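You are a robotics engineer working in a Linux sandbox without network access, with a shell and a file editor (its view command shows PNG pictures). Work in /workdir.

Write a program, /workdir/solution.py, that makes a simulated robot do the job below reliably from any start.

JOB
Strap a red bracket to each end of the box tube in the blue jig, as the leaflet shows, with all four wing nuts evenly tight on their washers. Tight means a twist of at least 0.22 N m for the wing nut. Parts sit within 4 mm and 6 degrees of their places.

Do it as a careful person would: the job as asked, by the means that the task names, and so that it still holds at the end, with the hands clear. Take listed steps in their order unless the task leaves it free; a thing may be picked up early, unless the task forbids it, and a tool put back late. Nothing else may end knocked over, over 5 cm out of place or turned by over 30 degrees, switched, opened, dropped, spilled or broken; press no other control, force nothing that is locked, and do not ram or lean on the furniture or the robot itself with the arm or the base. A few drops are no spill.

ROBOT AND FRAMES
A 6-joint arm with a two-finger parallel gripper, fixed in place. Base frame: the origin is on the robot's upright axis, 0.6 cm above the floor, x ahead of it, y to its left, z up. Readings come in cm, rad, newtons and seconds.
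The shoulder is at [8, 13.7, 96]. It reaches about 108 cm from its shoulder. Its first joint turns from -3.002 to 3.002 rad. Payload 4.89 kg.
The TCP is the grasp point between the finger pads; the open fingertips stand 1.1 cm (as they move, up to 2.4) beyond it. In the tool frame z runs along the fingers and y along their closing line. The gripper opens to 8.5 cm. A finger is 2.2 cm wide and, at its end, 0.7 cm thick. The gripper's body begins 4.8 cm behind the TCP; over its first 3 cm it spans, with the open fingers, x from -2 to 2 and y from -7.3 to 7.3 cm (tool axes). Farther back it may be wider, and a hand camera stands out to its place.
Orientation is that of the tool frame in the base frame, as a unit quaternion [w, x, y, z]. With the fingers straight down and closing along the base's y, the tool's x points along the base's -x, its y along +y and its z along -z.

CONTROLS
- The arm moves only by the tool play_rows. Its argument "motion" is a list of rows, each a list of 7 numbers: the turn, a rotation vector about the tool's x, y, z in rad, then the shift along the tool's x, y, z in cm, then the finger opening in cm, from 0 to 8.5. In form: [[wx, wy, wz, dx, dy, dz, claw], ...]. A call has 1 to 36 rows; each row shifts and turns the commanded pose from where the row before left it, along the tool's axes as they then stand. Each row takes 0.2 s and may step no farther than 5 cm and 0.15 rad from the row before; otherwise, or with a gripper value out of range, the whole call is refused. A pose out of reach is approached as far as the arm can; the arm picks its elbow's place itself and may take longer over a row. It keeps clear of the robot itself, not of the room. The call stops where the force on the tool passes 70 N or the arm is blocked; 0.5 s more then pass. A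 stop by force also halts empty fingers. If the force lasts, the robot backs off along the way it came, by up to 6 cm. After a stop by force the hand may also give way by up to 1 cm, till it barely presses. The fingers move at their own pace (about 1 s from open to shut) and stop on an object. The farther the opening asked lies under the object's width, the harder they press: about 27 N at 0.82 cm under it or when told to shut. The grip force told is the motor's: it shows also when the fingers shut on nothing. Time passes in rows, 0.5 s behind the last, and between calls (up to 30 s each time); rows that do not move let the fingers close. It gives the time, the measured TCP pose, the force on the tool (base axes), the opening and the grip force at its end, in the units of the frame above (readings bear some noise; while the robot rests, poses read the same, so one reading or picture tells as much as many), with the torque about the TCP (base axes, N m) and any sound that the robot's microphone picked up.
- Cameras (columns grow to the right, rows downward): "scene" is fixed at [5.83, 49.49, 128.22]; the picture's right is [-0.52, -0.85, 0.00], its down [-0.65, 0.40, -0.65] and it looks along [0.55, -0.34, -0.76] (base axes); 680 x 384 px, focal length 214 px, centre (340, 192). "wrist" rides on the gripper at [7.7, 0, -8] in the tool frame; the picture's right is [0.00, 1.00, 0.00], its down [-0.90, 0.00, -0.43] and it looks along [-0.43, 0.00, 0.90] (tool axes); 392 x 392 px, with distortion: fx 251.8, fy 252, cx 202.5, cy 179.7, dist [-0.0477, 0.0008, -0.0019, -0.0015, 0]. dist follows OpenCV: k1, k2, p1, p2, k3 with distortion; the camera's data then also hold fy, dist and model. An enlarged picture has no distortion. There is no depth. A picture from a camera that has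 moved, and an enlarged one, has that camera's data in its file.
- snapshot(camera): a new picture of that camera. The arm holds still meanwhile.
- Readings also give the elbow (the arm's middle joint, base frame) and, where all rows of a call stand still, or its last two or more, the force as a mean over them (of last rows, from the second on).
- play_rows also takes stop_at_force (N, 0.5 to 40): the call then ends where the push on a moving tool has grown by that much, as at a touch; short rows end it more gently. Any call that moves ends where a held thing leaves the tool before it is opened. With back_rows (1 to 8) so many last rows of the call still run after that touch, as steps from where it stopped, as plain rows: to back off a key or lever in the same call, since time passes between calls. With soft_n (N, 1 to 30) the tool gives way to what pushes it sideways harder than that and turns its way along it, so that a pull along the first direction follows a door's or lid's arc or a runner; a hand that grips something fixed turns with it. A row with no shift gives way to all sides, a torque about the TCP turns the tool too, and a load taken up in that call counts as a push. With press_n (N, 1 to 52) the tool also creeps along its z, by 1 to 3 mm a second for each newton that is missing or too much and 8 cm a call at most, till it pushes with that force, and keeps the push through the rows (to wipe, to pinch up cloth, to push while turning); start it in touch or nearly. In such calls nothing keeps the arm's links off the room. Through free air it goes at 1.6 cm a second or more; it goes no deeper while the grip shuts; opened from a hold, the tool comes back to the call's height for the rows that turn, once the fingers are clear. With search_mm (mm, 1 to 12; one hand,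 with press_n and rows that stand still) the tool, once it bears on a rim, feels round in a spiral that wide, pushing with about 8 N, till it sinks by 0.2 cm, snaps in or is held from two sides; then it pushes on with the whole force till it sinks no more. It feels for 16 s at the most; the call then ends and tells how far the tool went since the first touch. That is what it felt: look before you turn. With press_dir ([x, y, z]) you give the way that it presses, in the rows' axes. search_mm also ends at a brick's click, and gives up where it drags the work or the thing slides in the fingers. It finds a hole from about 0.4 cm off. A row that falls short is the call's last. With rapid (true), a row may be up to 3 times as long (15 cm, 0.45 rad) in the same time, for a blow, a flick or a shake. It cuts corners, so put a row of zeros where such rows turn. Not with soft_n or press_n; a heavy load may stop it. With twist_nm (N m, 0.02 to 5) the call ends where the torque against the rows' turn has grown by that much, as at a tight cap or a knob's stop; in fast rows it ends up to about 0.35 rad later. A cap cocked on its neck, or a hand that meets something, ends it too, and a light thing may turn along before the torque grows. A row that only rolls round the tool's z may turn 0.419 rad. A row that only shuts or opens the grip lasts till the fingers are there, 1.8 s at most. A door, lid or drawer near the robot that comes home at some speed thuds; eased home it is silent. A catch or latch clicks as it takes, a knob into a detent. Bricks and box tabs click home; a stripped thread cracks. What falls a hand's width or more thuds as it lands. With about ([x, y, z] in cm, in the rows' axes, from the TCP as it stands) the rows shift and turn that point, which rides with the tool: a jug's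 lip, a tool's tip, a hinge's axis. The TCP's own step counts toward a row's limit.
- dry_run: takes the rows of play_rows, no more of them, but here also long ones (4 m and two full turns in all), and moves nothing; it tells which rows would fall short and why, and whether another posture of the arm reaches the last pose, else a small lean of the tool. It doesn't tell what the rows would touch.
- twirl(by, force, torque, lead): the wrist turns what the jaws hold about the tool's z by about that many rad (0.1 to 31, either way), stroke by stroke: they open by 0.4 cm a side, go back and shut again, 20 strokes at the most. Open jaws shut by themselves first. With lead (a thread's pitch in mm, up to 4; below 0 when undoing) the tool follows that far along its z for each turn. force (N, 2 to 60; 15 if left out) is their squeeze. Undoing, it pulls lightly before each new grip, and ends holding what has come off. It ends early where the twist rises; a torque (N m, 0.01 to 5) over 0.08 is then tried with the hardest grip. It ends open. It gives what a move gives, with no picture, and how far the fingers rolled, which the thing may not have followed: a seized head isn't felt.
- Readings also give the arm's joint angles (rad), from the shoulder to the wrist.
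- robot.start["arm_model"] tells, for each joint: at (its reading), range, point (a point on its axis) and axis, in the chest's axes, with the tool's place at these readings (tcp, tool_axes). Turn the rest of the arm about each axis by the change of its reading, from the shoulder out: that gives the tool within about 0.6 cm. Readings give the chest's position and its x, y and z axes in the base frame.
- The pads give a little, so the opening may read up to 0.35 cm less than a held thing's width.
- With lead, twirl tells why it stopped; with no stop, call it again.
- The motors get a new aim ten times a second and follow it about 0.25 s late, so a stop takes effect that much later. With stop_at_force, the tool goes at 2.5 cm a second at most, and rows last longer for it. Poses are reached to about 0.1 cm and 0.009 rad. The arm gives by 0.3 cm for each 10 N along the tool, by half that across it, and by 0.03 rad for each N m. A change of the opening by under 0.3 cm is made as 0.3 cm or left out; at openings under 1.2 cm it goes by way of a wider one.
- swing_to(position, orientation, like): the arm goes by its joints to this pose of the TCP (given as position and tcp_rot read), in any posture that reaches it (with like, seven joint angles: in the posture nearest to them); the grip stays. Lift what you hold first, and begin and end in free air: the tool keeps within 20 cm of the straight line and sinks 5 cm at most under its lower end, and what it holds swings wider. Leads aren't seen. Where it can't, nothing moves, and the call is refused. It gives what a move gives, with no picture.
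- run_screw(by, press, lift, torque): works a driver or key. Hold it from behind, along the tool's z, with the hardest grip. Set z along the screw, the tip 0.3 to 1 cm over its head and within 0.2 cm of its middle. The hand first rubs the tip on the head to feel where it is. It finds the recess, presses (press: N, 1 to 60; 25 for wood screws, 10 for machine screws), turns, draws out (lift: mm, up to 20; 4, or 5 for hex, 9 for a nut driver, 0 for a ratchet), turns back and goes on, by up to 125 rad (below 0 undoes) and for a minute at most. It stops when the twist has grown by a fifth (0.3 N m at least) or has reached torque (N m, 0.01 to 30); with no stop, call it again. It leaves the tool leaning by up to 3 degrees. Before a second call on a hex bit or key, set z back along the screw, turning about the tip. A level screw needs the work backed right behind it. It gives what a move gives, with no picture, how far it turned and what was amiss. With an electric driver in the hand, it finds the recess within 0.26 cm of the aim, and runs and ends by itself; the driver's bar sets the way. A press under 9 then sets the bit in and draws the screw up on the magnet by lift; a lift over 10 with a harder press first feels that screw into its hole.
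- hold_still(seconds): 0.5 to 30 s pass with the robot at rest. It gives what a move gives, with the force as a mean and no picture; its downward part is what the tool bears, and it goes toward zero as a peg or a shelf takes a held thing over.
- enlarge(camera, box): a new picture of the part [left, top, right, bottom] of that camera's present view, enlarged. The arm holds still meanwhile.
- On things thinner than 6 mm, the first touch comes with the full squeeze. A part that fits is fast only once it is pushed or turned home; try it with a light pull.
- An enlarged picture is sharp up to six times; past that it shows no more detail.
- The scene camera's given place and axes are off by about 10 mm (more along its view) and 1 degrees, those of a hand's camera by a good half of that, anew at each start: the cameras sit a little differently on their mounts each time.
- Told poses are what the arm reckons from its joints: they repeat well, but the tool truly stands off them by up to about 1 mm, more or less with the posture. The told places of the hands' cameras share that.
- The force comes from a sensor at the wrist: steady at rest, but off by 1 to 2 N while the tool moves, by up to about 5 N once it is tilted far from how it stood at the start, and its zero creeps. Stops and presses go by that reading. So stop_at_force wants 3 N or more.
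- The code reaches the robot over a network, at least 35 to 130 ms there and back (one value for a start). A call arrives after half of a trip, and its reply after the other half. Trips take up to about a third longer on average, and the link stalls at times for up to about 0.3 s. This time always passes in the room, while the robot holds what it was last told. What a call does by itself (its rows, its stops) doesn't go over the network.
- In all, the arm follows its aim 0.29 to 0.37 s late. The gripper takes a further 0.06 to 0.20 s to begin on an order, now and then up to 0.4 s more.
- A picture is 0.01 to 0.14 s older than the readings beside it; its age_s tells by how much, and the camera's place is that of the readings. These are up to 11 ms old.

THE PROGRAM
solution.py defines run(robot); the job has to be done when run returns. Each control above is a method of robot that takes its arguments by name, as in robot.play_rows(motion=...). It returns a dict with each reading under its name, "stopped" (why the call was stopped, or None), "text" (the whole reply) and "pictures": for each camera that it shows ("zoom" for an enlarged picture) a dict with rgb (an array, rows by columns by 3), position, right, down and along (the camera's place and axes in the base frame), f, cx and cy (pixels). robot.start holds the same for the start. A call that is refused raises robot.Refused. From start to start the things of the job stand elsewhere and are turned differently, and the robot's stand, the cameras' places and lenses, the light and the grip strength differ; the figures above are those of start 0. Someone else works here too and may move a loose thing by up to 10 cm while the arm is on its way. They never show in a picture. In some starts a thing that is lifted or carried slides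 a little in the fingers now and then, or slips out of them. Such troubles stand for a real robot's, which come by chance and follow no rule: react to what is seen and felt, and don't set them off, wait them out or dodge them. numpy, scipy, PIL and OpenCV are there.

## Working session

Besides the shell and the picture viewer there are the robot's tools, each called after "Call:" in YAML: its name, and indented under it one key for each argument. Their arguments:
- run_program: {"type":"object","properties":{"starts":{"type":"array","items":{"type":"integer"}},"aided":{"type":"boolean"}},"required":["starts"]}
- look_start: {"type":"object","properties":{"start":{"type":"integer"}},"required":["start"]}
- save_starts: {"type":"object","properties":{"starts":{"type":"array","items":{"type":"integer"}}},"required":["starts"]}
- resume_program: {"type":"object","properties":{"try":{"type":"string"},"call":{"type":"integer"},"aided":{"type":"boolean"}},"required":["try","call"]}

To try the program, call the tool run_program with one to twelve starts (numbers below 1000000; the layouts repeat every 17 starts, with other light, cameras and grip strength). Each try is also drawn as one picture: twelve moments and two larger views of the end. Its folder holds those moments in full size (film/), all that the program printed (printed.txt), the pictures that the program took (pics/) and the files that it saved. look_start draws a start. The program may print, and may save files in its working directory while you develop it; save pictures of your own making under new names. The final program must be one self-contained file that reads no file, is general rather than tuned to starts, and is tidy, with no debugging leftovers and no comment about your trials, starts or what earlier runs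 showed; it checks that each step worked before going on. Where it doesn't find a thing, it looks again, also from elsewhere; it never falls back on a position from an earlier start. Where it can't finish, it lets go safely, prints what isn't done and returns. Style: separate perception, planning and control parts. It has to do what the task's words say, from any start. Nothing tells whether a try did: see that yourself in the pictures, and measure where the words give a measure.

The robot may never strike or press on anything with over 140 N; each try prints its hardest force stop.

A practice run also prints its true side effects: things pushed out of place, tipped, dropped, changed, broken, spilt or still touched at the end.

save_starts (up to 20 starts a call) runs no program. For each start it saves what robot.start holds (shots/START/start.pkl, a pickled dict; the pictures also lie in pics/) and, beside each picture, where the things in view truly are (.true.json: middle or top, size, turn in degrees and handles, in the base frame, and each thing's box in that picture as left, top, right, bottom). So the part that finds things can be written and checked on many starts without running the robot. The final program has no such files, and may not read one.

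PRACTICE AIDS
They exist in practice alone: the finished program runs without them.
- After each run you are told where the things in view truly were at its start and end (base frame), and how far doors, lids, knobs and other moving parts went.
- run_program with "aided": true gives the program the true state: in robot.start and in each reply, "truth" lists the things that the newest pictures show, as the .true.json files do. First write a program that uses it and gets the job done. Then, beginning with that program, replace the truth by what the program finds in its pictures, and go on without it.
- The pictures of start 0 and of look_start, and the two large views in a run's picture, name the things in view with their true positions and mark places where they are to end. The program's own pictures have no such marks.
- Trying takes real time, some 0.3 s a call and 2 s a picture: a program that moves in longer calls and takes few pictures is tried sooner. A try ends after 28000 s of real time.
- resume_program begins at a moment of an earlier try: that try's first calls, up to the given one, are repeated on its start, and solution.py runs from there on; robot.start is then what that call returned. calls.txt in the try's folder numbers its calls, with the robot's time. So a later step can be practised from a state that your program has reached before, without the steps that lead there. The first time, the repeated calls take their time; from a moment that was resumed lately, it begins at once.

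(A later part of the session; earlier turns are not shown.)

```bash
cd /workdir && cat src/e1_detect.py src/e2_jig.py src/e3_search.py src/f_kin.py
```

```text
def log_colour(rgb):
    return np.log(np.asarray(rgb, np.float32) + 12)


def square(centre, radius, count=5):
    ticks = np.linspace(-radius, radius, count)
    return centre + np.array([(x, y, 0) for x in ticks for y in ticks])


def tint_match(picture, kind, world):
    """How well each pixel has the colour of a kind of thing, from 0 to 1; the green bench is the standard."""
    if kind not in picture.tints:
        tints = log_colour(picture.rgb) @ np.array([[1 / 3, 1, 0], [1 / 3, -1, 1], [1 / 3, 0, -1]], np.float32)
        tints = cv2.GaussianBlur(tints, (0, 0), 1.0)
        pixels = np.stack(np.meshgrid(*map(np.arange, picture.size)), -1)[::6, ::6]
        bare = world.on_bench(picture.on_level(pixels, world.bench))
        bare &= ~picture.covered(Boxes.join([picture.hand, world.obstacles()[1:]]))[::6, ::6]
        bench = tints[::6, ::6][bare | (bare.sum() < 30)]
        bench = np.median(bench[bench[:, 1] <= np.percentile(bench[:, 1], 70)], axis=0)
        mean, spread = np.array(kind.tint, np.float32)
        picture.tints[kind] = (255 * np.exp(-(((tints - bench - mean) / spread) ** 2).sum(2) / 2)).astype(np.uint8)
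    return picture.tints[kind].astype(np.float32) / 255


def level_field(picture, spots, kind, world, but):
    """On a level grid, a picture's edge directions (doubled angles) and the kind's colour; and where it sees.

    The edges of known things are damped. spots is a grid twice as fine as the result.
    """
    uv = picture.project(spots)
    tensor = picture.slopes(0.4 * kind.cell * picture.pixels_per_cm(spots.mean((0, 1))))
    solid = world.obstacles(*but)
    open_view = 1 - picture.covered(Boxes.join([picture.hand, solid[solid.tops() > spots[0, 0, 2] + 1]])).astype(np.float32)
    seen = sample(open_view, uv) * picture.holds(uv)
    picture.trace(open_view, world.drawn(*but), 0.2, 3)
    power = tensor[..., 0] + tensor[..., 2]
    distinct = sample(open_view * power / (power + FAINT_EDGE ** 2), uv) * seen
    xx, xy, yy = np.moveaxis(sample(tensor, uv), -1, 0)
    along_y, along_x = np.gradient(uv, axis=(0, 1))
    du, dv = np.moveaxis(along_x + 1j * along_y, -1, 0)
    doubled = xx * du * du + 2 * xy * du * dv + yy * dv * dv
    doubled *= distinct / (xx * abs(du) ** 2 + 2 * xy * (du * dv.conj()).real + yy * abs(dv) ** 2 + 1e-12)
    tint = seen * (sample(tint_match(picture, kind, world), uv) - 0.4 if kind.tint else 0)
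    field = cv2.GaussianBlur(np.stack([doubled.real, doubled.imag, tint, seen], -1).astype(np.float32), (0, 0), 0.8)
    field = cv2.resize(field, None, fx=0.5, fy=0.5, interpolation=cv2.INTER_AREA)
    return field[..., :3].copy(), field[..., 3].copy()


def level_template(kind, T, eye, z, half):
    """How a thing's edges and silhouette fall on such a grid around its middle, seen from the eye; and their weights."""
    shape, size = kind.shape, 2 * half + 1

    def cells(points):
        rays = apply(T, points) - eye
        return ((eye + rays * (z - eye[2]) / rays[..., 2:]) - apply(T, shape.middle))[..., :2] / kind.cell + half

    index, weight = shape.edges_seen(apply(inv(T), eye))
    spots = cells(shape.points[index])
    tx, ty = unit(cells(shape.points[index] + 0.01 * shape.tangents[index]) - spots).T
    col, row = np.clip(spots.round().astype(int), 0, size - 1).T
    template = np.zeros((size, size, 4), np.float32)
    marks = np.column_stack([ty * ty - tx * tx, -2 * tx * ty, np.zeros_like(tx), np.ones_like(tx)])
    np.add.at(template, (row, col), marks * weight[:, None] / max(weight.sum(), 1))
    if kind.tint:
        body = np.zeros((size, size), np.float32)
        for piece in shape.pieces:
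            cv2.fillConvexPoly(body, cv2.convexHull((16 * cells(piece)).astype(np.int32)), 1.0, shift=4)
        ring = cv2.dilate(body, np.ones((5, 5))) - body
        template[..., 2] = body / max(body.sum(), 1) - ring / max(ring.sum(), 1)
    return template[..., :3].copy(), template[..., 3].copy()


def sweep(pictures, kind, rotations, centre, radius, world, but=(), most=4):
    """Tries a kind of thing in these rotations all over a level square; gives the best (score, pose) pairs."""
    shape, cell, floor = kind.shape, kind.cell, centre[2]
    poses = [shape.resting(R, centre, floor) for R in rotations]
    z = float(np.median([apply(T, shape.middle)[2] for T in poses]))
    half, wide = int(1.3 * shape.radius / cell), math.ceil(radius / cell)
    ticks = (np.arange(4 * (half + wide) + 2) - 0.5) * cell / 2 - (half + wide) * cell
    X, Y = np.meshgrid(centre[0] + ticks, centre[1] + ticks)
    match, seen = np.zeros((2, len(poses), 2 * wide + 1, 2 * wide + 1), np.float32)
    fields = [level_field(picture, np.stack([X, Y, np.full_like(X, z)], -1), kind, world, but) for picture in pictures]
    signs = [field[..., 2] > 0.2 if kind.tint else np.hypot(field[..., 0], field[..., 1]) > 0.3 for field, _ in fields]
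    if max((sign[half // 2:-half // 2, half // 2:-half // 2].sum() for sign in signs), default=0) < half:
        return []
    for picture, (field, view) in zip(pictures, fields):
        for k, T in enumerate(poses):
            template, weights = level_template(kind, T, picture.eye, z, half)
            match[k] += cv2.matchTemplate(field, template, cv2.TM_CCORR)
            seen[k] += cv2.matchTemplate(view, weights, cv2.TM_CCORR)
    scores, found = match / (np.maximum(seen, 0.7) + 0.2), []
    for _ in range(most):
        k, row, col = np.unravel_index(scores.argmax(), scores.shape)
        found.append((float(scores[k, row, col]), shifted(poses[k], np.array([col - wide, row - wide, 0]) * cell)))
        alike = np.einsum("aij,bij->ab", rotations, (poses[k] @ kind.twins)[:, :3, :3]).max(1) > 2.85
        scores[alike | (wide > 20), max(0, row - 4):row + 5, max(0, col - 4):col + 5] = -1
    return found


def upright_jig(T):
    """The jig's pose, level and with its y axis pointing away from the robot."""
    x = T[:3, 0] * np.sign(T[:2, 1] @ T[:2, 3])
    return pose(frame_zx(EZ, x), T[:3, 3])


def blue_patches(picture):
    """Poses in which the jig would fill one of the picture's blue patches; its size tells its distance."""
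    colour = cv2.GaussianBlur(log_colour(picture.rgb), (0, 0), 1.2)
    blue = np.minimum(colour[..., 2] - colour[..., 0], 2 * (colour[..., 2] - colour[..., 1]))
    blue = (blue - np.median(blue)) * ~picture.covered(picture.hand)
    poses = []
    for level in (0.12, 0.2, 0.3, 0.42):
        mask = cv2.morphologyEx((blue > level).astype(np.uint8), cv2.MORPH_CLOSE, np.ones((3, 3)))
        for contour in cv2.findContours(mask, cv2.RETR_EXTERNAL, cv2.CHAIN_APPROX_NONE)[0]:
            rays = picture.rays(contour[:, 0])
            if cv2.contourArea(contour) < 150 or rays[:, 2].max() > -0.2:
                continue
            middle, sides, degrees = cv2.minAreaRect((rays[:, :2] / -rays[:, 2:]).astype(np.float32))
            drop = 27.2 / max(sides)
            if 1.5 < max(sides) / min(sides) < 2.6 and 15 < drop < 100:
                turn = rad(degrees) + (sides[1] > sides[0]) * math.pi / 2
                poses.append(pose(rot(EZ * turn), picture.eye + drop * np.append(middle, -1)))
    return poses


def fit_jig(picture, guesses):
    """The best fit of the jig from rough guesses, with its score."""
    rough = [fit(JIG, T, [picture], (1.5, 1.0, 0.7, 0.5, 0.3, 0.2), LEVEL) for T in guesses]
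    return max(rough, key=lambda found: found[1], default=(None, 0.0))


def calibrate(sightings, height=None):
    """From (picture, jig pose) pairs: how the hand's camera really sits against its told pose, and the jig's pose.

    height is that of the jig's plate, if it is known.
    """
    matches = []
    for picture, T in sightings:
        index, _, uv, normal = picture.edges(JIG, T)
        miss, distinct = find_edges(picture, uv, normal, 2.0)
        good = (distinct > 0.4) & (np.abs(miss) < 1)
        matches.append((picture, JIG.points[index][good], (uv + normal * miss[:, None])[good], normal[good]))
    first = upright_jig(sightings[0][1])

    def unpack(x):
        return pose(rot(x[:3]), x[3:6]), first @ pose(rot(x[6:9]), x[9:])

    def misses(x):
        correction, jig = unpack(x)
        rows = [np.repeat([x[6] / 3e-3, x[7] / 3e-3, 0 if height is None else (jig[2, 3] - height) / 0.02], 100)]
        for picture, points, uv, normal in matches:
            local = apply(inv(picture.told @ correction) @ jig, points)
            rows.append(250 * ((local[:, :2] / local[:, 2:] + (picture.centre - uv) / picture.f) * normal).sum(1))
        return np.concatenate(rows)

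    result = optimize.least_squares(misses, np.zeros(12), x_scale="jac", loss="soft_l1", f_scale=0.7)
    correction, jig = unpack(result.x)
    return correction, upright_jig(jig)


def best_views(pictures, points, screens, count, least):
    """The pictures that show these points best, from different sides; each shows at least that share of them."""
    merits, centre = [], points.mean(0)
    for picture in pictures:
        inside = points[picture.holds(picture.project(points))]
        shown = np.sum(Boxes.join([picture.hand, screens]).entry(picture.eye, inside) > 0.99) / len(points)
        steep = unit(picture.eye - centre)[2]
        merits.append((shown >= least) * (shown * steep) ** 2 * min(picture.pixels_per_cm(centre), 16) ** 0.5)
    merits, chosen = np.array(merits), []
    while len(chosen) < count and merits.max(initial=0) > 0:
        best = merits.argmax()
        chosen.append(pictures[best])
        merits *= [0.5 if angle_between(p.eye - centre, chosen[-1].eye - centre) < 0.25 else 1 for p in pictures]
        merits[best] = 0
    return chosen


def guess(kind, pictures, rotations, centre, radius, world, but=(), most=4):
    """Rough (score, pose) pairs for such a thing lying, or kept on its board, in a square round a point."""
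    over = np.append(centre[:2], world.bench + (8 if kind.shape.radius < 3 else 2))
    floors = {round(world.floor(point, *but), 1) for point in square(over, radius, 7)}
    levels = [(floor, rotations) for floor in (floors if kind.pinches else [world.bench])]
    if kind.perch:
        levels.append((world.bench + kind.perch, kind.lying([np.eye(3)])))
    found = [entry for floor, turns in levels
             for entry in sweep(pictures, kind, turns, np.append(centre[:2], floor), radius, world, but, most)]
    return sorted(found, key=lambda entry: -entry[0])


def best_fit(kind, poses, pictures, world, but=()):
    """The best (pose, score) that fitting gives from some rough poses."""
    screens = world.obstacles(*but)[1:]
    fits = [fit(kind.shape, T, pictures, (2 * kind.cell, *NEAR), FREE, screens) for T in poses]
    return max((found for found in fits if world.has_room(kind, found[0], *but)), key=lambda found: found[1], default=(None, 0.0))


def recognise(thing, pictures, world):
    """The best (pose, score) for a thing in some close pictures of the place where it is thought to be."""
    kind = thing.kind
    turns = np.arange(6 if kind is NUT else 1) * math.pi / 6
    best = best_fit(kind, [thing.pose @ pose(rot(EZ * turn)) for turn in turns], pictures, world, [thing])
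    for rotations in (kind.lying, kind.tumbled) if kind.pinches else [lambda: [thing.pose[:3, :3]]]:
        if best[1] < kind.sure + 0.12 * (kind is NUT) and not thing.fitted:
            guesses = guess(kind, pictures, rotations(), thing.middle, 1 + 0.25 * kind.shape.radius, world, [thing], 10)
            best = max(best, best_fit(kind, [T for _, T in guesses[:12]], pictures, world, [thing]), key=lambda found: found[1])
            DEV("recognise", kind.name, rotations.__name__, best[1])  # DEV
    return best


def scan(kind, pictures, world, tile=9.0):
    """Where on the bench the pictures show such a thing that is not yet known, as (merit, score, pose)."""
    screens, guesses, found = world.obstacles()[1:], [], []
    for centre in square(world.jig[:3, 3], 8 * tile, 9):
        points = square(centre + 0.5 * EZ, tile)
        points = points[world.on_bench(points, 1.0)]
        views = best_views(pictures, points, screens, 3, 0.15) if len(points) else []
        guesses += guess(kind, views, kind.lying(), centre, tile, world) if views else []
    for rough, T in sorted(guesses, key=lambda entry: -entry[0]):
        if len(found) < 14 and world.on_bench(apply(T, kind.shape.middle), 1.0) and world.has_room(kind, T):
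            views = best_views(pictures, apply(T, kind.shape.points[::9]), screens, 4, 0.35)
            T, score = best_fit(kind, [T], views, world)
            found.append((score + 0.7 * rough, score, T))
    return [entry for entry in found if entry[1] > 0]


def find_clutter(pictures, world, cell=0.25):
    """Spots on the bench with edges that no known thing explains, as (strength, place)."""
    X, Y = np.meshgrid(*(np.arange(low, high, cell) for low, high in BENCH.T))
    spots = apply(world.jig, np.stack([X, Y, np.full_like(X, 0.5)], -1))
    total, views = np.zeros((2, *X.shape))
    solid = world.obstacles()[1:]
    raised = solid[(solid.half[:, 2] > 0.65) | (solid.half[:, :2].min(1) < 4)]
    for picture in pictures:
        scale = picture.pixels_per_cm(picture.on_level(picture.size / 2, world.bench))
        bare = 1 - picture.covered(Boxes.join([picture.hand, raised]).grown(0.15)).astype(np.float32)
        picture.trace(bare, world.drawn(), 0, int(3 + 0.35 * scale))
        power = picture.slopes(0.06 * scale)[..., ::2].sum(2) ** 2
        uv = picture.project(spots)
        weight = picture.holds(uv) * unit(picture.eye - spots)[..., 2] ** 4 * min(scale, 14)
        total += weight * world.on_bench(picture.on_level(uv, world.bench), 0.7) * sample(bare * power / (power + 0.07 ** 4), uv)
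        views += weight * (0.4 + 0.6 * sample(bare, uv))
    strength = cv2.GaussianBlur(total, (0, 0), 0.8 / cell) / (cv2.GaussianBlur(views, (0, 0), 0.8 / cell) + 1)
    peaks = (strength == cv2.dilate(strength, np.ones((13, 13)))) & (strength > 0.1)
    return list(zip(strength[peaks], spots[peaks]))


def find_leaflet(pictures, world):
    """The pose of the leaflet, which stands at the bench's back."""
    shape = LEAFLET.shape
    guesses = [world.jig @ pose(None, (x, BENCH[1, 1] - 13, -PLATE)) for x in range(-20, 21, 5)]
    views = best_views(pictures, apply(guesses[4], shape.points[::9]), Boxes.around([]), 4, 0.1)
    fits = [fit(shape, T, views, (3, 3, 2, 1.5, 1, 0.6, 0.3, 0.2), FLAT) for T in guesses]
    return max(fits, key=lambda found: found[1])[0]


def candidates(kind, pictures, world, thorough):
    """Yields the poses in which the pictures seem to show such a thing that is not yet known, the likeliest first."""
    found = []
    if kind is NUT:
        found = [(2 * strength + 0.2, kind.shape.resting(np.eye(3), place, world.floor(place)))
                 for strength, place in find_clutter(pictures, world) if strength > 0.17]
    if kind is not NUT or thorough:
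        found += [(merit, T) for merit, score, T in scan(kind, pictures, world) if score > 0.55 * kind.sure]
    places = []
    for merit, T in sorted(found, key=lambda entry: -entry[0]):
        place = apply(T, kind.shape.middle)
        if all(norm(place - other) > 1.5 for other in places) and (kind is NUT or world.has_room(kind, T)):
            DEV("candidate", kind.name, merit, apply(inv(world.jig), place).round(1))  # DEV
            places.append(place)
            yield max(T @ kind.twins, key=lambda twin: twin[:3, 0] @ world.jig[:3, 0] + twin[2, 2])


# ======================================================================
# Planning: the arm's kinematics and the room it takes up
# ======================================================================

def fingertip(opening):
    """How far the fingertips stand beyond the TCP; they swing on an arc."""
    return math.sqrt(5.7 ** 2 - (opening / 2 - 0.55) ** 2) - 3.27


def finger_boxes(opening, sweep=None):
    """The two fingers in the tool frame; with sweep, all the room they take on the way to that opening."""
    other = opening if sweep is None else sweep
    y0, y1, z = min(opening, other) / 2, max(opening, other) / 2, max(fingertip(opening), fingertip(other))
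    return Boxes.around(mirrored(block((-1.1, 1.1), (y0, y1 + 0.75), (z - 3.8, z)), "y")
                        + mirrored(block((-0.9, 0.9), (y1 + 0.7, y1 + 1.25), (z - 3.8, z - 0.6)), "y"))


def knuckle_boxes(opening):
    y, z = opening / 2, fingertip(opening)
    return Boxes.around(mirrored(block((-1.5, 1.5), (y, y + 3.2), (z - 6.0, z - 3.8)), "y")
                        + mirrored(block((-2, 2), (0.6 * y, max(6.3, y + 3.1)), (-10.5, z - 5.6)), "y")
                        + [block((-2, 2), (-3, 3), (-10.5, -4.8))])


HAND_BODY = Boxes.join([
    Boxes.around([block((-3.8, 3.8), (-3.8, 3.8), (-19, -8.6)), block((-5.7, -3), (-1.5, 1.5), (-12.3, -7.7)),
                  block((3, 8), (-0.8, 0.8), (-12.5, -9))]),
    Boxes.around([block((-1.7, 1.7), (-2.2, 2.2), (-3.0, 0.5))]).at(pose(rot(EY * -0.443), (7.7, 0, -7.9)))])


def hand_boxes(opening, sweep=None):
    return Boxes.join([finger_boxes(opening, sweep), knuckle_boxes(opening).grown(0.15), HAND_BODY.grown(0.4)])


class Kinematics:
    """Closed-form kinematics of the six-joint arm in its elbow-up, wrist-out posture."""

    JOINTS = [0, 1, 3, 4, 5, 6]
    # Balls (middle, radius) that enclose the hand with room to spare.
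    BALLS = np.array([(0, 0, -20, 6.3), (0, 0, -13, 7), (0, 4, -6, 6), (0, -4, -6, 6), (0, 0, 0, 8), (8, 0, -9, 6)])

    def __init__(self, start):
        model = start["arm_model"]
        point = np.array(model["point"])[self.JOINTS]
        sideways = heading(model["at"][0] + math.pi / 2)
        self.base = point[0] + start["chest position"]
        self.limits = np.array(model["range"])[self.JOINTS] + (0.06, -0.06)
        self.limits[2, 0], self.limits[4] = 0.25, (0.3, 2.8)
        self.upper = norm(np.cross(point[2] - point[1], sideways))
        self.fore = norm(np.cross(point[3] - point[2], sideways))
        self.offset = (point[4] - point[0]) @ sideways
        along = np.array(model["tool_axes"])[:, 2]
        self.link = norm(np.cross(model["tcp"] - point[4], along))
        self.hand = (model["tcp"] - point[4]) @ along
        self.bodies = [Boxes.around(pieces).grown(0.8) for pieces in (
            [block((-4, 4), (-4.5, 5), (0, self.fore + 4))],
            [block((-4, 4), (-5, self.offset + 4), (-4, 4)),
             block((-5.8, self.link), (self.offset - 4, self.offset + 4), (-4, 4))],
            [block((-3.9, 3.9), (-3.9, 3.9), (-self.hand - 5.8, -19))])]

    def _frames(self, q):
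        """Frames at the elbow, the wrist's first joint and the tool."""
        turn = rot(EZ * q[0])
        elbow = pose(turn @ rot(EY * (q[1] + q[2])), self.base + turn @ rot(EY * q[1]) @ EZ * self.upper)
        wrist = pose(turn @ rot(EY * (q[1] + q[2] - q[3])), apply(elbow, EZ * self.fore))
        R = wrist[:3, :3] @ rot(EX * (math.pi / 2 - q[4])) @ np.diag([-1.0, 1, -1]) @ rot(EZ * q[5])
        return elbow, wrist, pose(R, apply(wrist, (self.link, self.offset, 0)) + R[:, 2] * self.hand)

    def forward(self, q):
        return self._frames(q)[2]

    def inverse(self, T, strict=True):
        """The joint angles for a tool pose, or None if it is out of reach (strict: or cramped)."""
        z = T[:3, 2]
        centre = T[:3, 3] - self.hand * z - self.base
        radius = math.hypot(centre[0], centre[1])
        if radius < 2 * self.offset:
            return None
        swing = azimuth(centre) - math.asin(self.offset / radius)
        out, sideways = heading(swing), heading(swing + math.pi / 2)
        pitch = math.atan2(-z @ out, -z[2])
        link = out * math.cos(pitch) - EZ * math.sin(pitch)
        r, h = (centre - self.link * link) @ out, centre[2] - self.link * link[2]
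        cosine = (r * r + h * h - self.upper ** 2 - self.fore ** 2) / (2 * self.upper * self.fore)
        if abs(cosine) > 1:
            return None
        elbow = math.acos(cosine)
        shoulder = math.atan2(r, h) - math.atan2(self.fore * math.sin(elbow), self.upper + self.fore * cosine)
        roll = math.atan2(link @ T[:3, 1], -link @ T[:3, 0])
        q = np.array([swing, shoulder, elbow, shoulder + elbow - pitch, angle_between(z, sideways), roll])
        if not strict:
            return q
        within = ((q > self.limits[:, 0]) & (q < self.limits[:, 1])).all()
        off_pedestal = min(r, centre @ out) > 30 or min(h, centre[2]) > 10
        return q if within and off_pedestal and self._off_forearm(T, out, shoulder, r * out + h * EZ) else None

    def _off_forearm(self, T, out, shoulder, wrist):
        """Whether the hand is well clear of the forearm; if it is not, the arm changes its posture unbidden."""
        elbow = self.upper * (math.sin(shoulder) * out + math.cos(shoulder) * EZ)
        along, balls = (wrist - elbow) / self.fore, apply(T, self.BALLS[:, :3]) - self.base - elbow
        apart = balls - np.minimum(balls @ along, self.fore)[:, None] * along
        return bool(((apart ** 2).sum(1) > (self.BALLS[:, 3] + 5.3) ** 2).all())

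    def boxes(self, q):
        """The forearm and the wrist."""
        return Boxes.join([body.at(T) for body, T in zip(self.bodies, self._frames(q))])
```

```bash
cd /workdir && cat src/g1_route.py src/g2_grasp.py src/g3_seats.py src/h_arm.py
```

```text
def eased(steps):
    """Shares of the way, row by row, for a move that is so many full steps long."""
    count = math.ceil(steps + 1.0) if steps > 0.3 else 1
    k = np.arange(count)
    speed = np.minimum(1, (np.minimum(k, k[::-1]) + 1) / 2)
    return np.cumsum(speed) / speed.sum()


class Space:
    """The free room for the arm, with its fingers at some opening and perhaps a load (boxes in the tool frame)."""

    def __init__(self, kinematics, obstacles, opening, load=None):
        self.kin, self.obstacles = kinematics, obstacles
        self.front = Boxes.join([hand_boxes(opening)] + ([] if load is None else [load]))

    def clearance(self, T, most=2.0):
        """The least gap to the obstacles with the tool at T, or -inf if T is out of reach."""
        q = self.kin.inverse(T)
        if q is None:
            return -math.inf
        return Boxes.join([self.front.at(T), self.kin.boxes(q)]).clearance(self.obstacles, most)

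    def leg(self, A, B, step):
        """Poses from A to B: straight for the TCP, while the wrist turns the way its joints allow."""
        qa, qb = self.kin.inverse(A, strict=False), self.kin.inverse(B, strict=False)
        if qa is None or qb is None:
            return None

        def along(s):
            return pose(self.kin.forward(qa + s * (qb - qa))[:3, :3], (1 - s) * A[:3, 3] + s * B[:3, 3])

        marks = [along(s)[:3, :3] for s in np.linspace(0, 1, 7)]
        turn = 6 * max(norm(rotvec(a.T @ b) * (1, 1, 0.5)) for a, b in itertools.pairwise(marks))
        return [along(s) for s in eased(max(gap(A, B)[0] / step, turn / (0.032 * step)))]

    def route(self, A, B, step, cruise):
        """Poses along a clear way from A to B, or None. Away from its ends it keeps above the height cruise."""
        ends = [(T, max(-1.0, self.clearance(T)) - 0.1, self.front.at(T).lowest()) for T in (A, B)]

        def clear(T):
            needed = min(1.5, *(room + 0.15 * gap(T, end)[0] for end, room, _ in ends))
            level = min(cruise, *(low - 2 + 0.5 * norm((T - end)[:2, 3]) for end, _, low in ends))
            return (self.front.at(T).lowest() > level and self.clearance(T) >= needed) or gap(T, A)[0] < 0.5

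        def raised(T, level, inward):
            return shifted(T, EZ * max(0.0, level - T[2, 3]) - inward * unit((T[:3, 3] - self.kin.base) * (1, 1, 0)))

        def hanging(T):
            q = self.kin.inverse(T, strict=False)
            return T if q is None else pose(self.kin.forward([*q[:3], q[1] + q[2], math.pi / 2, q[5]])[:3, :3], T[:3, 3])

        top = max(A[2, 3], B[2, 3])
        arches = [[raised(A, top + up, a), raised(B, top + up, b)] for up in (0, 4, 9, 16, 26)
                  for a, b in ((0, 0), (3, 3), (0, 12), (12, 0), (12, 12), (25, 25))]
        for way in [[], *arches, *([a, hanging(a), hanging(b), b] for a, b in arches)]:
            poses = []
            for a, b in itertools.pairwise([A, *way, B]):
                leg = self.leg(a, b, step) if max(gap(a, b)) > 1e-3 else []
                if leg is None or not all(map(clear, leg[::-1])):
                    break
                poses += leg
            else:
                if all(clear(blend(a, b, 0.5)) for a, b in itertools.pairwise([A, *poses])):
                    return poses or [B]
        return None

    def viewpoints(self, mount, target, distances, elevations, azimuths, start):
        """Clear tool poses that aim the camera at the target, those nearest to start first."""
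        q0, found = self.kin.inverse(start, strict=False), []
        for rank, (distance, elevation) in enumerate(itertools.product(distances, elevations)):
            for turn in azimuths:
                way = heading(turn) * math.cos(elevation) - EZ * math.sin(elevation)
                T = pose(frame_zx(way, np.cross(EZ, heading(turn))), target - distance * way) @ inv(mount)
                if self.clearance(T) > 1.5:
                    found.append((0.5 * rank + np.abs(self.kin.inverse(T) - q0) @ (1, 1, 1, 1, 1, 0.5), T))
        return [T for _, T in sorted(found, key=lambda entry: entry[0])]


class Grasps:
    """All the ways to hold a kind of part: tool poses in the part's frame, and the room that the hand takes."""

    PLAY = 0.5      # the least by which the fingers open wider than the part

    def __init__(self, kind):
        rows = []
        for pinch in kind.pinches:
            line, width = pinch.line, pinch.width
            room, shut = hand_boxes(width + self.PLAY, width), hand_boxes(width + 0.3)
            first = np.cross(line, np.cross(line, EZ if abs(line[2]) < 0.9 else EY))
            ways = [rot(line * k * math.pi / 18) @ first for k in range(36)] if pinch.approach is None else [pinch.approach]
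            for z, side, (x, depth) in itertools.product(ways, (1, -1), pinch.places):
                R = frame_zx(z, np.cross(side * line, z))
                G = pose(R, pinch.middle - R @ (x, 0, fingertip(width) - depth))
                covered = pinch.second is None or (pinch.second @ z < 0 and abs(x + pinch.second @ R[:, 0]) < 0.9)
                if covered and shut.at(G).clearance(kind.shape.boxes, 0.5) > -0.1 * (pinch.second is not None):
                    rows.append((G, width, pinch.cost + 0.1 / depth + 0.1 / (1.1 - abs(x)), pinch.firm, room.at(G)))
        self.poses, self.width, self.cost, self.firm = (np.array(column) for column in list(zip(*rows))[:4])
        self.count = len(rows[0][4].middle)
        self.hands = Boxes.join([row[4] for row in rows])

    def boxes(self, index):
        return self.hands[(np.reshape(index, (-1, 1)) * self.count + np.arange(self.count)).ravel()]


class Hop:
    """One pick and place: the tool's pose in the part's frame, the part's width there, and where the part goes."""

    def __init__(self, grasp, width, target, last):
        self.grasp, self.width, self.target, self.last = grasp, width, target, last


class Planner:
    """Finds the grasps, and the halts for changing them, that bring a part to a goal."""

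    HOP_COST = 2.0

    def __init__(self, kinematics, world):
        self.kin, self.world = kinematics, world
        self._grasps = {}

    def grasps(self, kind):
        if kind not in self._grasps:
            self._grasps[kind] = Grasps(kind)
        return self._grasps[kind]

    def free_spots(self, thing, count, keep_clear=()):
        """The roomiest places for a thing towards the front of the bench, some way apart."""
        world, radius = self.world, max(3.5, thing.shape.radius)
        rows = BENCH[0, 1] + radius + np.array([1.6, 4, 8, 12, 17, 23])
        local = np.array(list(itertools.product(np.arange(-46, 28, 1.5), rows)))
        spots = apply(world.jig, np.column_stack([local, np.full(len(local), -PLATE)]))
        others = Boxes.join([world.obstacles(thing)[1:], Boxes.around([square(spot, 7) for spot in keep_clear])])
        room = others.distance(spots + 0.4 * EZ) - radius
        merit = np.minimum(room, 3.0) - 0.03 * np.abs(local[:, 0]) - 0.1 * (local[:, 1] - BENCH[0, 1])
        chosen = []
        for k in np.argsort(-merit):
            if room[k] > -0.25 * radius and len(chosen) < count and all(norm(spots[k] - s) > 9 for s in chosen):
                chosen.append(spots[k])
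        return chosen

    def lay_outs(self, thing, rests, spots, headings=12):
        """(cost, pose) for the thing lying free at these spots."""
        others, first = self.world.obstacles(thing)[1:], azimuth(self.world.jig[:3, 0])
        poses = [(cost, thing.shape.resting(rot(EZ * (first + 2 * math.pi * k / headings)) @ R, spot, spot[2]))
                 for spot in spots for R, cost in rests if cost is not None for k in range(headings)]
        return [(cost, T) for cost, T in poses if thing.shape.boxes.at(T).clearance(others) > 0.7]

    def _rough_costs(self, grasps, T):
        """The least that each grasp can cost with the part at T, going by the tool's tilt and its reach."""
        tools = T @ grasps.poses
        z, tcp = tools[:, :3, 2], tools[:, :3, 3]
        tilt = np.arccos(np.clip(-z[:, 2], -1, 1))
        tip = tcp[:, 2] + 2.1 * z[:, 2] - 1.1 * np.abs(tools[:, 2, 0]) - (grasps.width / 2 + 1) * np.abs(tools[:, 2, 1])
        wrist = np.linalg.norm(tcp - self.kin.hand * z - self.kin.base, axis=1)
        possible = (tilt < rad(78)) & (tip > self.world.bench) & (wrist < self.kin.upper + self.kin.fore + self.kin.link)
        return np.where(possible, 0.15 * tilt + 0.5 * tilt ** 2 + 0.3 * tilt ** 4, np.inf)

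    def _true_costs(self, thing, T, rough):
        """The rough costs, with what nearness to obstacles and to the joints' limits adds to them."""
        grasps, obstacles = self.grasps(thing.kind), self.world.obstacles(thing)
        costs, index, joints = np.full(len(rough), np.inf), [], []
        for k in np.nonzero(np.isfinite(rough))[0]:
            tool = T @ grasps.poses[k]
            q = self.kin.inverse(tool)
            if q is not None and self.kin.inverse(shifted(tool, 8 * EZ)) is not None:
                index.append(k)
                joints.append(q)
        if not index:
            return costs
        hands, joints = grasps.boxes(index).at(T), np.array(joints)
        floors = self.world.supports(apply(T, thing.shape.middle), thing)
        below = hands.gaps(obstacles[floors], 0.1).reshape(len(index), -1).min(1)
        beside = hands.gaps(obstacles[~floors], 0.6).reshape(len(index), -1).min(1)
        spare = np.minimum(joints - self.kin.limits[:, 0], self.kin.limits[:, 1] - joints).min(1)
        for k, q, low, near, left in zip(index, joints, below, beside, spare):
            if min(low, near) > 0.01 and left > 0.04 and self.kin.boxes(q).clearance(obstacles, 0.6) > 0.3:
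                costs[k] = rough[k] + 3 * (0.6 - near) ** 2 + 2 * max(0.0, 0.3 - left)
        return costs

    def next_hop(self, thing, goals, spots, firm=True):
        """The first hop of the cheapest way to one of the goals, given as (cost, pose), with halts at these spots.

        None if there is no way.
        """
        grasps = self.grasps(thing.kind)
        stations = [(np.inf, thing.pose), *goals, *self.lay_outs(thing, thing.kind.rests, spots)]
        fees = np.array([fee for fee, _ in stations])
        is_goal = np.isin(np.arange(len(stations)), 1 + np.arange(len(goals)))
        costs = np.array([self._rough_costs(grasps, T) for _, T in stations], np.float32)
        if firm:
            costs[np.ix_(is_goal, ~grasps.firm)] = np.inf
        costs[0] += self._miss_costs(thing, thing.pose @ grasps.poses)
        checked = set()
        while True:
            way = self._cheapest_way(costs, grasps.cost + self.HOP_COST, fees, is_goal)
            if way is None:
                return None
            fresh = [s for s in (0, way[-1][1], *(s for _, s in way)) if s not in checked]
            if not fresh:
                g, s = way[0]
                DEV("plan", thing.kind.name, len(checked), "checked;", [(round(math.degrees(math.acos(-(stations[a][1] @ grasps.poses[k])[2, 2] * .99999))), round(math.degrees(math.acos(-(stations[b][1] @ grasps.poses[k])[2, 2] * .99999))), float(grasps.width[k]), round(float(costs[a, k] + costs[b, k] + grasps.cost[k] + fees[b]), 1)) for a, (k, b) in zip([0] + [x for _, x in way], way)])  # DEV
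                return Hop(grasps.poses[g], float(grasps.width[g]), stations[s][1], bool(is_goal[s]))
            costs[fresh[0]] = self._true_costs(thing, stations[fresh[0]][1], costs[fresh[0]])
            checked.add(fresh[0])

    def hop_to_stand(self, nut, keep_clear=()):
        """The next hop towards having a nut upright in the open; it may be let go askew, as it rights itself."""
        for count in (2, 5):
            spots = self.free_spots(nut, count, keep_clear)
            goals = [(2 * up + 4 * tilt ** 2, nut.shape.resting(T[:3, :3] @ rot(EX * tilt), T[:3, 3], T[2, 3] + up))
                     for _, T in self.lay_outs(nut, NUT.rests[:1], spots)
                     for tilt in (0, 0.25, -0.25, 0.45, -0.45) for up in (0, 0.4)]
            hop = self.next_hop(nut, goals, spots, firm=False)
            if hop:
                return hop
        return None

    def rough_hop(self, thing):
        """A hop that takes a thing by whatever the fingers can get at, and carries it to a free spot as it hangs."""
        obstacles, points = self.world.obstacles(thing), apply(thing.pose, thing.shape.points)
        outward, options = azimuth(thing.middle - self.kin.base), []
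        leans = [(0, 0)] + [(tilt, side) for tilt in (0.35, 0.7) for side in (0, 0.8, -0.8, 1.6, -1.6)]
        for centre, (tilt, side), roll in itertools.product([thing.middle, *thing.boxes.middle], leans, range(24)):
            R = frame_zx(heading(outward + side) * math.sin(tilt) - EZ * math.cos(tilt), heading(roll * math.pi / 12))
            local = (points - centre) @ R
            for depth in (0.7, 0.35, 0.0, -0.35):
                between = local[(np.abs(local[:, 0]) < 1.1) & (local[:, 2] < depth)]
                if len(between) > 8:
                    left, right = between[between[:, 1].argmin()], between[between[:, 1].argmax()]
                    width, bite = right[1] - left[1], depth - between[:, 2].min()
                    if width < 7.5:
                        tool = pose(R, centre + R @ (0, (left + right)[1] / 2, depth - fingertip(width)))
                        cost = tilt + angle_between(right - left, EY) + 0.5 / bite + self._miss_costs(thing, tool[None])[0]
                        options.append((cost + 0.1 * norm(centre - thing.middle), width, tool))
        targets = self.lay_outs(thing, [(thing.pose[:3, :3], 0)], self.free_spots(thing, 4))
        for _, width, tool in sorted(options, key=lambda option: option[0]):
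            space, grasp = Space(self.kin, obstacles, width + Grasps.PLAY), inv(thing.pose) @ tool
            if space.clearance(tool) > 0.05 and space.front.at(tool).distance(points).min() > 0:
                for _, T in targets:
                    if space.clearance(shifted(T @ grasp, 2 * EZ)) > 1:
                        DEV("rough hop", thing.kind.name, width, tool[:3, 2])  # DEV
                        return Hop(grasp, width, T, False)
        return None

    @staticmethod
    def _miss_costs(thing, tools):
        """What these tool poses cost extra for being like ones that have failed."""
        return sum((1.5 * ((tools[:, :3, :3] * miss[:3, :3]).sum((1, 2)) > 2.8) for miss in thing.misses), np.zeros(len(tools)))

    @staticmethod
    def _cheapest_way(costs, grasp_fees, fees, is_goal):
        """(grasp, station) pairs that lead from station 0 to a goal in three hops at most."""
        ahead, layers, best, hops = np.where(is_goal, fees, np.inf), [], np.inf, 0
        while len(layers) < 3 and best > (len(layers) + 1) * grasp_fees.min():
            arriving = costs + ahead[:, None].astype(np.float32)
            leaving = costs + (arriving.min(0) + grasp_fees).astype(np.float32)
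            layers.append((leaving, arriving))
            if leaving[0].min() < best:
                best, hops = leaving[0].min(), len(layers)
            ahead = np.where(is_goal, np.inf, leaving.min(1) + fees)
        way, station = [], 0
        for leaving, arriving in layers[:hops][::-1]:
            grasp = int(leaving[station].argmin())
            station = int(arriving[:, grasp].argmin())
            way.append((grasp, station))
        return way or None


@dataclass
class Seat:
    """A part's place in the assembly."""
    name: str
    stage: int              # its step in the leaflet
    kind: Kind
    place: np.ndarray       # in the jig's frame
    entry: float            # the height from which the part is lowered
    push: float             # the force with which it is lowered
    drop: float = 0.0       # how far it has to fall from the fingers
    part: Thing = None

    def takes(self, thing, world):
        """Whether a thing sits here."""
        shift, turn = self.kind.miss(thing.pose, world.jig @ self.place)
        return shift < 0.39 and turn < rad(5.5)

    def aim(self, world):
        """The pose to bring a part to; what goes over the bolts is aimed at them as they stand."""
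        T = world.jig @ self.place
        if self.kind in (STRAP, TUBE):
            return T
        tips = apply(self.strap(world).pose, [(s * BOLT_X, 0, BOLT_TOP) for s in (1, -1)])
        if self.kind is BRACKET:
            line = tips[0] - tips[1]
            return pose(frame_zx(EZ, line * (line @ T[:3, 0])), (*tips.mean(0)[:2], T[2, 3]))
        return pose(T[:3, :3], (*min(tips, key=lambda tip: norm(tip - T[:3, 3]))[:2], T[2, 3]))

    def strap(self, world):
        return min(world.all(STRAP), key=lambda strap: norm(strap.middle - apply(world.jig, self.place[:3, 3])))

    def goals(self, world):
        turns = [pose(rot(EZ * k * math.pi / 6)) for k in range(12)] if self.kind is NUT else self.kind.twins
        return [(0.0, shifted(self.aim(world) @ turn, self.drop * EZ)) for turn in turns]


def leaflet_seats():
    """All seats in the leaflet's order. That of a nut is the tip of its bolt."""
    ends = (("left", -1), ("right", 1))
    bolts = [(f"{end} {side}", s * POCKET_X, y) for end, s in ends for side, y in (("rear", BOLT_X), ("front", -BOLT_X))]
    top = BAR + TUBE_HEIGHT + SHEET

    def across(s, x, z):
        return pose(rot(EZ * -s * math.pi / 2), (s * x, 0, z))

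    return ([Seat(f"{end} strap", 1, STRAP, across(s, POCKET_X + 0.04, 0), 2.5, 4) for end, s in ends]
            + [Seat("tube", 2, TUBE, pose(None, (0, 0, BAR + TUBE_HEIGHT / 2)), 3.6, 12)]
            + [Seat(f"{end} bracket", 3, BRACKET, across(s, POCKET_X, top), 2.4, 5) for end, s in ends]
            + [Seat(f"{bolt} washer", 4, WASHER, pose(None, (x, y, top + WASHER_HEIGHT / 2)), 2.1, 4, 0.35) for bolt, x, y in bolts]
            + [Seat(f"{bolt} wing nut", 5, NUT, pose(None, (x, y, BOLT_TOP)), 1.5, 4) for bolt, x, y in bolts])


# ======================================================================
# Control: the arm and the hand's camera
# ======================================================================

class Setback(Exception):
    """A step did not work out; it may be tried anew."""


class Arm:
    """Moves the tool to poses given in the base frame, and keeps the latest readings."""

    GIVE = 0.03     # cm that the arm yields along the tool for each newton

    def __init__(self, robot):
        self.robot = robot
        self.kin = Kinematics(robot.start)
        self._take(robot.start)
        self.aim, self.claw = self.pose, self.opening

    def _take(self, reply):
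        w, x, y, z = reply["tcp_rot"]
        self.pose = pose(Rotation.from_quat([x, y, z, w]).as_matrix(), reply["position"])
        self.force, self.torque = np.array(reply["wrist_force"], float), np.array(reply["torque"], float)
        self.opening, self.squeeze = reply["opening"], reply["finger_force"]
        self.stopped, self.text = reply["stopped"], reply["text"]
        self.reply = reply  # DEV

    def play(self, poses, **options):
        """Leads the tool through the poses, a row each. Gives why it stopped early, or None."""
        for first in range(0, len(poses), 36):
            part = [self.aim, *poses[first:first + 36]]
            steps = [inv(a) @ b for a, b in itertools.pairwise(part)]
            rows = np.array([[*rotvec(D[:3, :3]), *D[:3, 3], np.clip(self.claw, 0, 8.5)] for D in steps])
            rapid = not options and np.linalg.norm(rows[:, :3], axis=1).max() > 0.148
            self._take(self.robot.play_rows(motion=rows.round(6).tolist(), **({"rapid": True} if rapid else options)))
            self.aim = self.pose if self.stopped else part[-1]
            if self.stopped:
                break
            if "press_n" in options:
                crept = apply(inv(self.aim), self.pose[:3, 3]) * ((1, 1, 1) if "search_mm" in options else EZ)
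                self.aim = self.aim @ pose(None, crept - EZ * self.GIVE * (self.force @ self.aim[:3, 2]))
        return self.stopped

    def follow(self, poses):
        """Goes along a route that should be free."""
        if self.play(poses) or gap(self.pose, poses[-1])[0] > 1.5:
            self.aim = self.pose
            raise Setback(f"a move was cut short ({self.stopped})")
        self.aim = blend(self.aim, self.pose, 0.5)

    def line(self, T, step=2.5, **options):
        shift, turn = gap(self.aim, T)
        return self.play([blend(self.aim, T, s) for s in eased(max(shift / step, turn / 0.1))], **options)

    def settle(self, T):
        """Goes to a pose close by, and makes up for what the first move leaves."""
        self.line(T)
        for _ in range(2):
            shift, turn = gap(T, self.pose)
            if shift > 0.07 or turn > 0.008:
                self.aim = self.pose
                self.line(T)

    def feel(self, T, force=4.0, slow=0.7):
        """Goes straight to T, the last of the way slowly, unless it touches something first. Tells if it did.

        A jolt can pass for a touch, so only a stop that comes twice at the same place counts.
        """
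        start, last = self.aim, -1.0
        length = gap(start, T)[0]
        for _ in range(6):
            done = (self.aim - start)[:3, 3] @ unit((T - start)[:3, 3])
            if done < last + 0.06:
                break
            marks, last = [done], done
            while marks[-1] < length - 1e-6:
                brisk = len(marks) > (4 if done else 1) and marks[-1] + 0.4 < length - slow
                marks.append(min(length, marks[-1] + (0.4 if brisk else 0.12)))
            if len(marks) < 2 or not self.play([blend(start, T, m / length) for m in marks[1:]], stop_at_force=force):
                return False
        return True

    def grip(self, opening):
        self.claw = opening
        self.play([self.aim] * 2)

    def rest(self, seconds=0.5):
        self._take(self.robot.hold_still(seconds=seconds))


class Eye:
    """The camera on the hand."""

    def __init__(self, arm):
        self.arm = arm
        shot = arm.robot.snapshot(camera="wrist")["pictures"]["wrist"]
        self.whole = Picture(shot)
        self.told_mount = inv(arm.pose) @ self.whole.told
        self.correction = np.eye(4)

    @property
    def mount(self):
        return self.told_mount @ self.correction

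    def take(self, middle=None, half=185.0):
        """A picture of the square around a pixel of the whole view."""
        half = float(np.clip(half, 33, 185))
        u, v = np.clip(self.whole.size / 2 if middle is None else middle, half, self.whole.size - half).tolist()
        box = [int(u - half), int(v - half), int(u + half), int(v + half)]
        picture = Picture(self.arm.robot.enlarge(camera="wrist", box=box)["pictures"]["zoom"], self.correction)
        picture.tool = picture.told @ inv(self.told_mount)
        opening = self.arm.opening
        picture.hand = Boxes.join([finger_boxes(opening).grown(0.08), knuckle_boxes(opening).grown(0.1)]).at(picture.tool)
        DEV_picture(picture, self)  # DEV
        return picture

    def frame(self, points, border=1.0):
        """A picture that just holds these points with a border (cm) around them."""
        self.whole.camera = self.arm.pose @ self.mount
        uv = np.clip(self.whole.project(points), 0, self.whole.size)
        half = np.ptp(uv, axis=0).max() / 2 + border * self.whole.pixels_per_cm(points.mean(0))
        return self.take((uv.min(0) + uv.max(0)) / 2, half)
```

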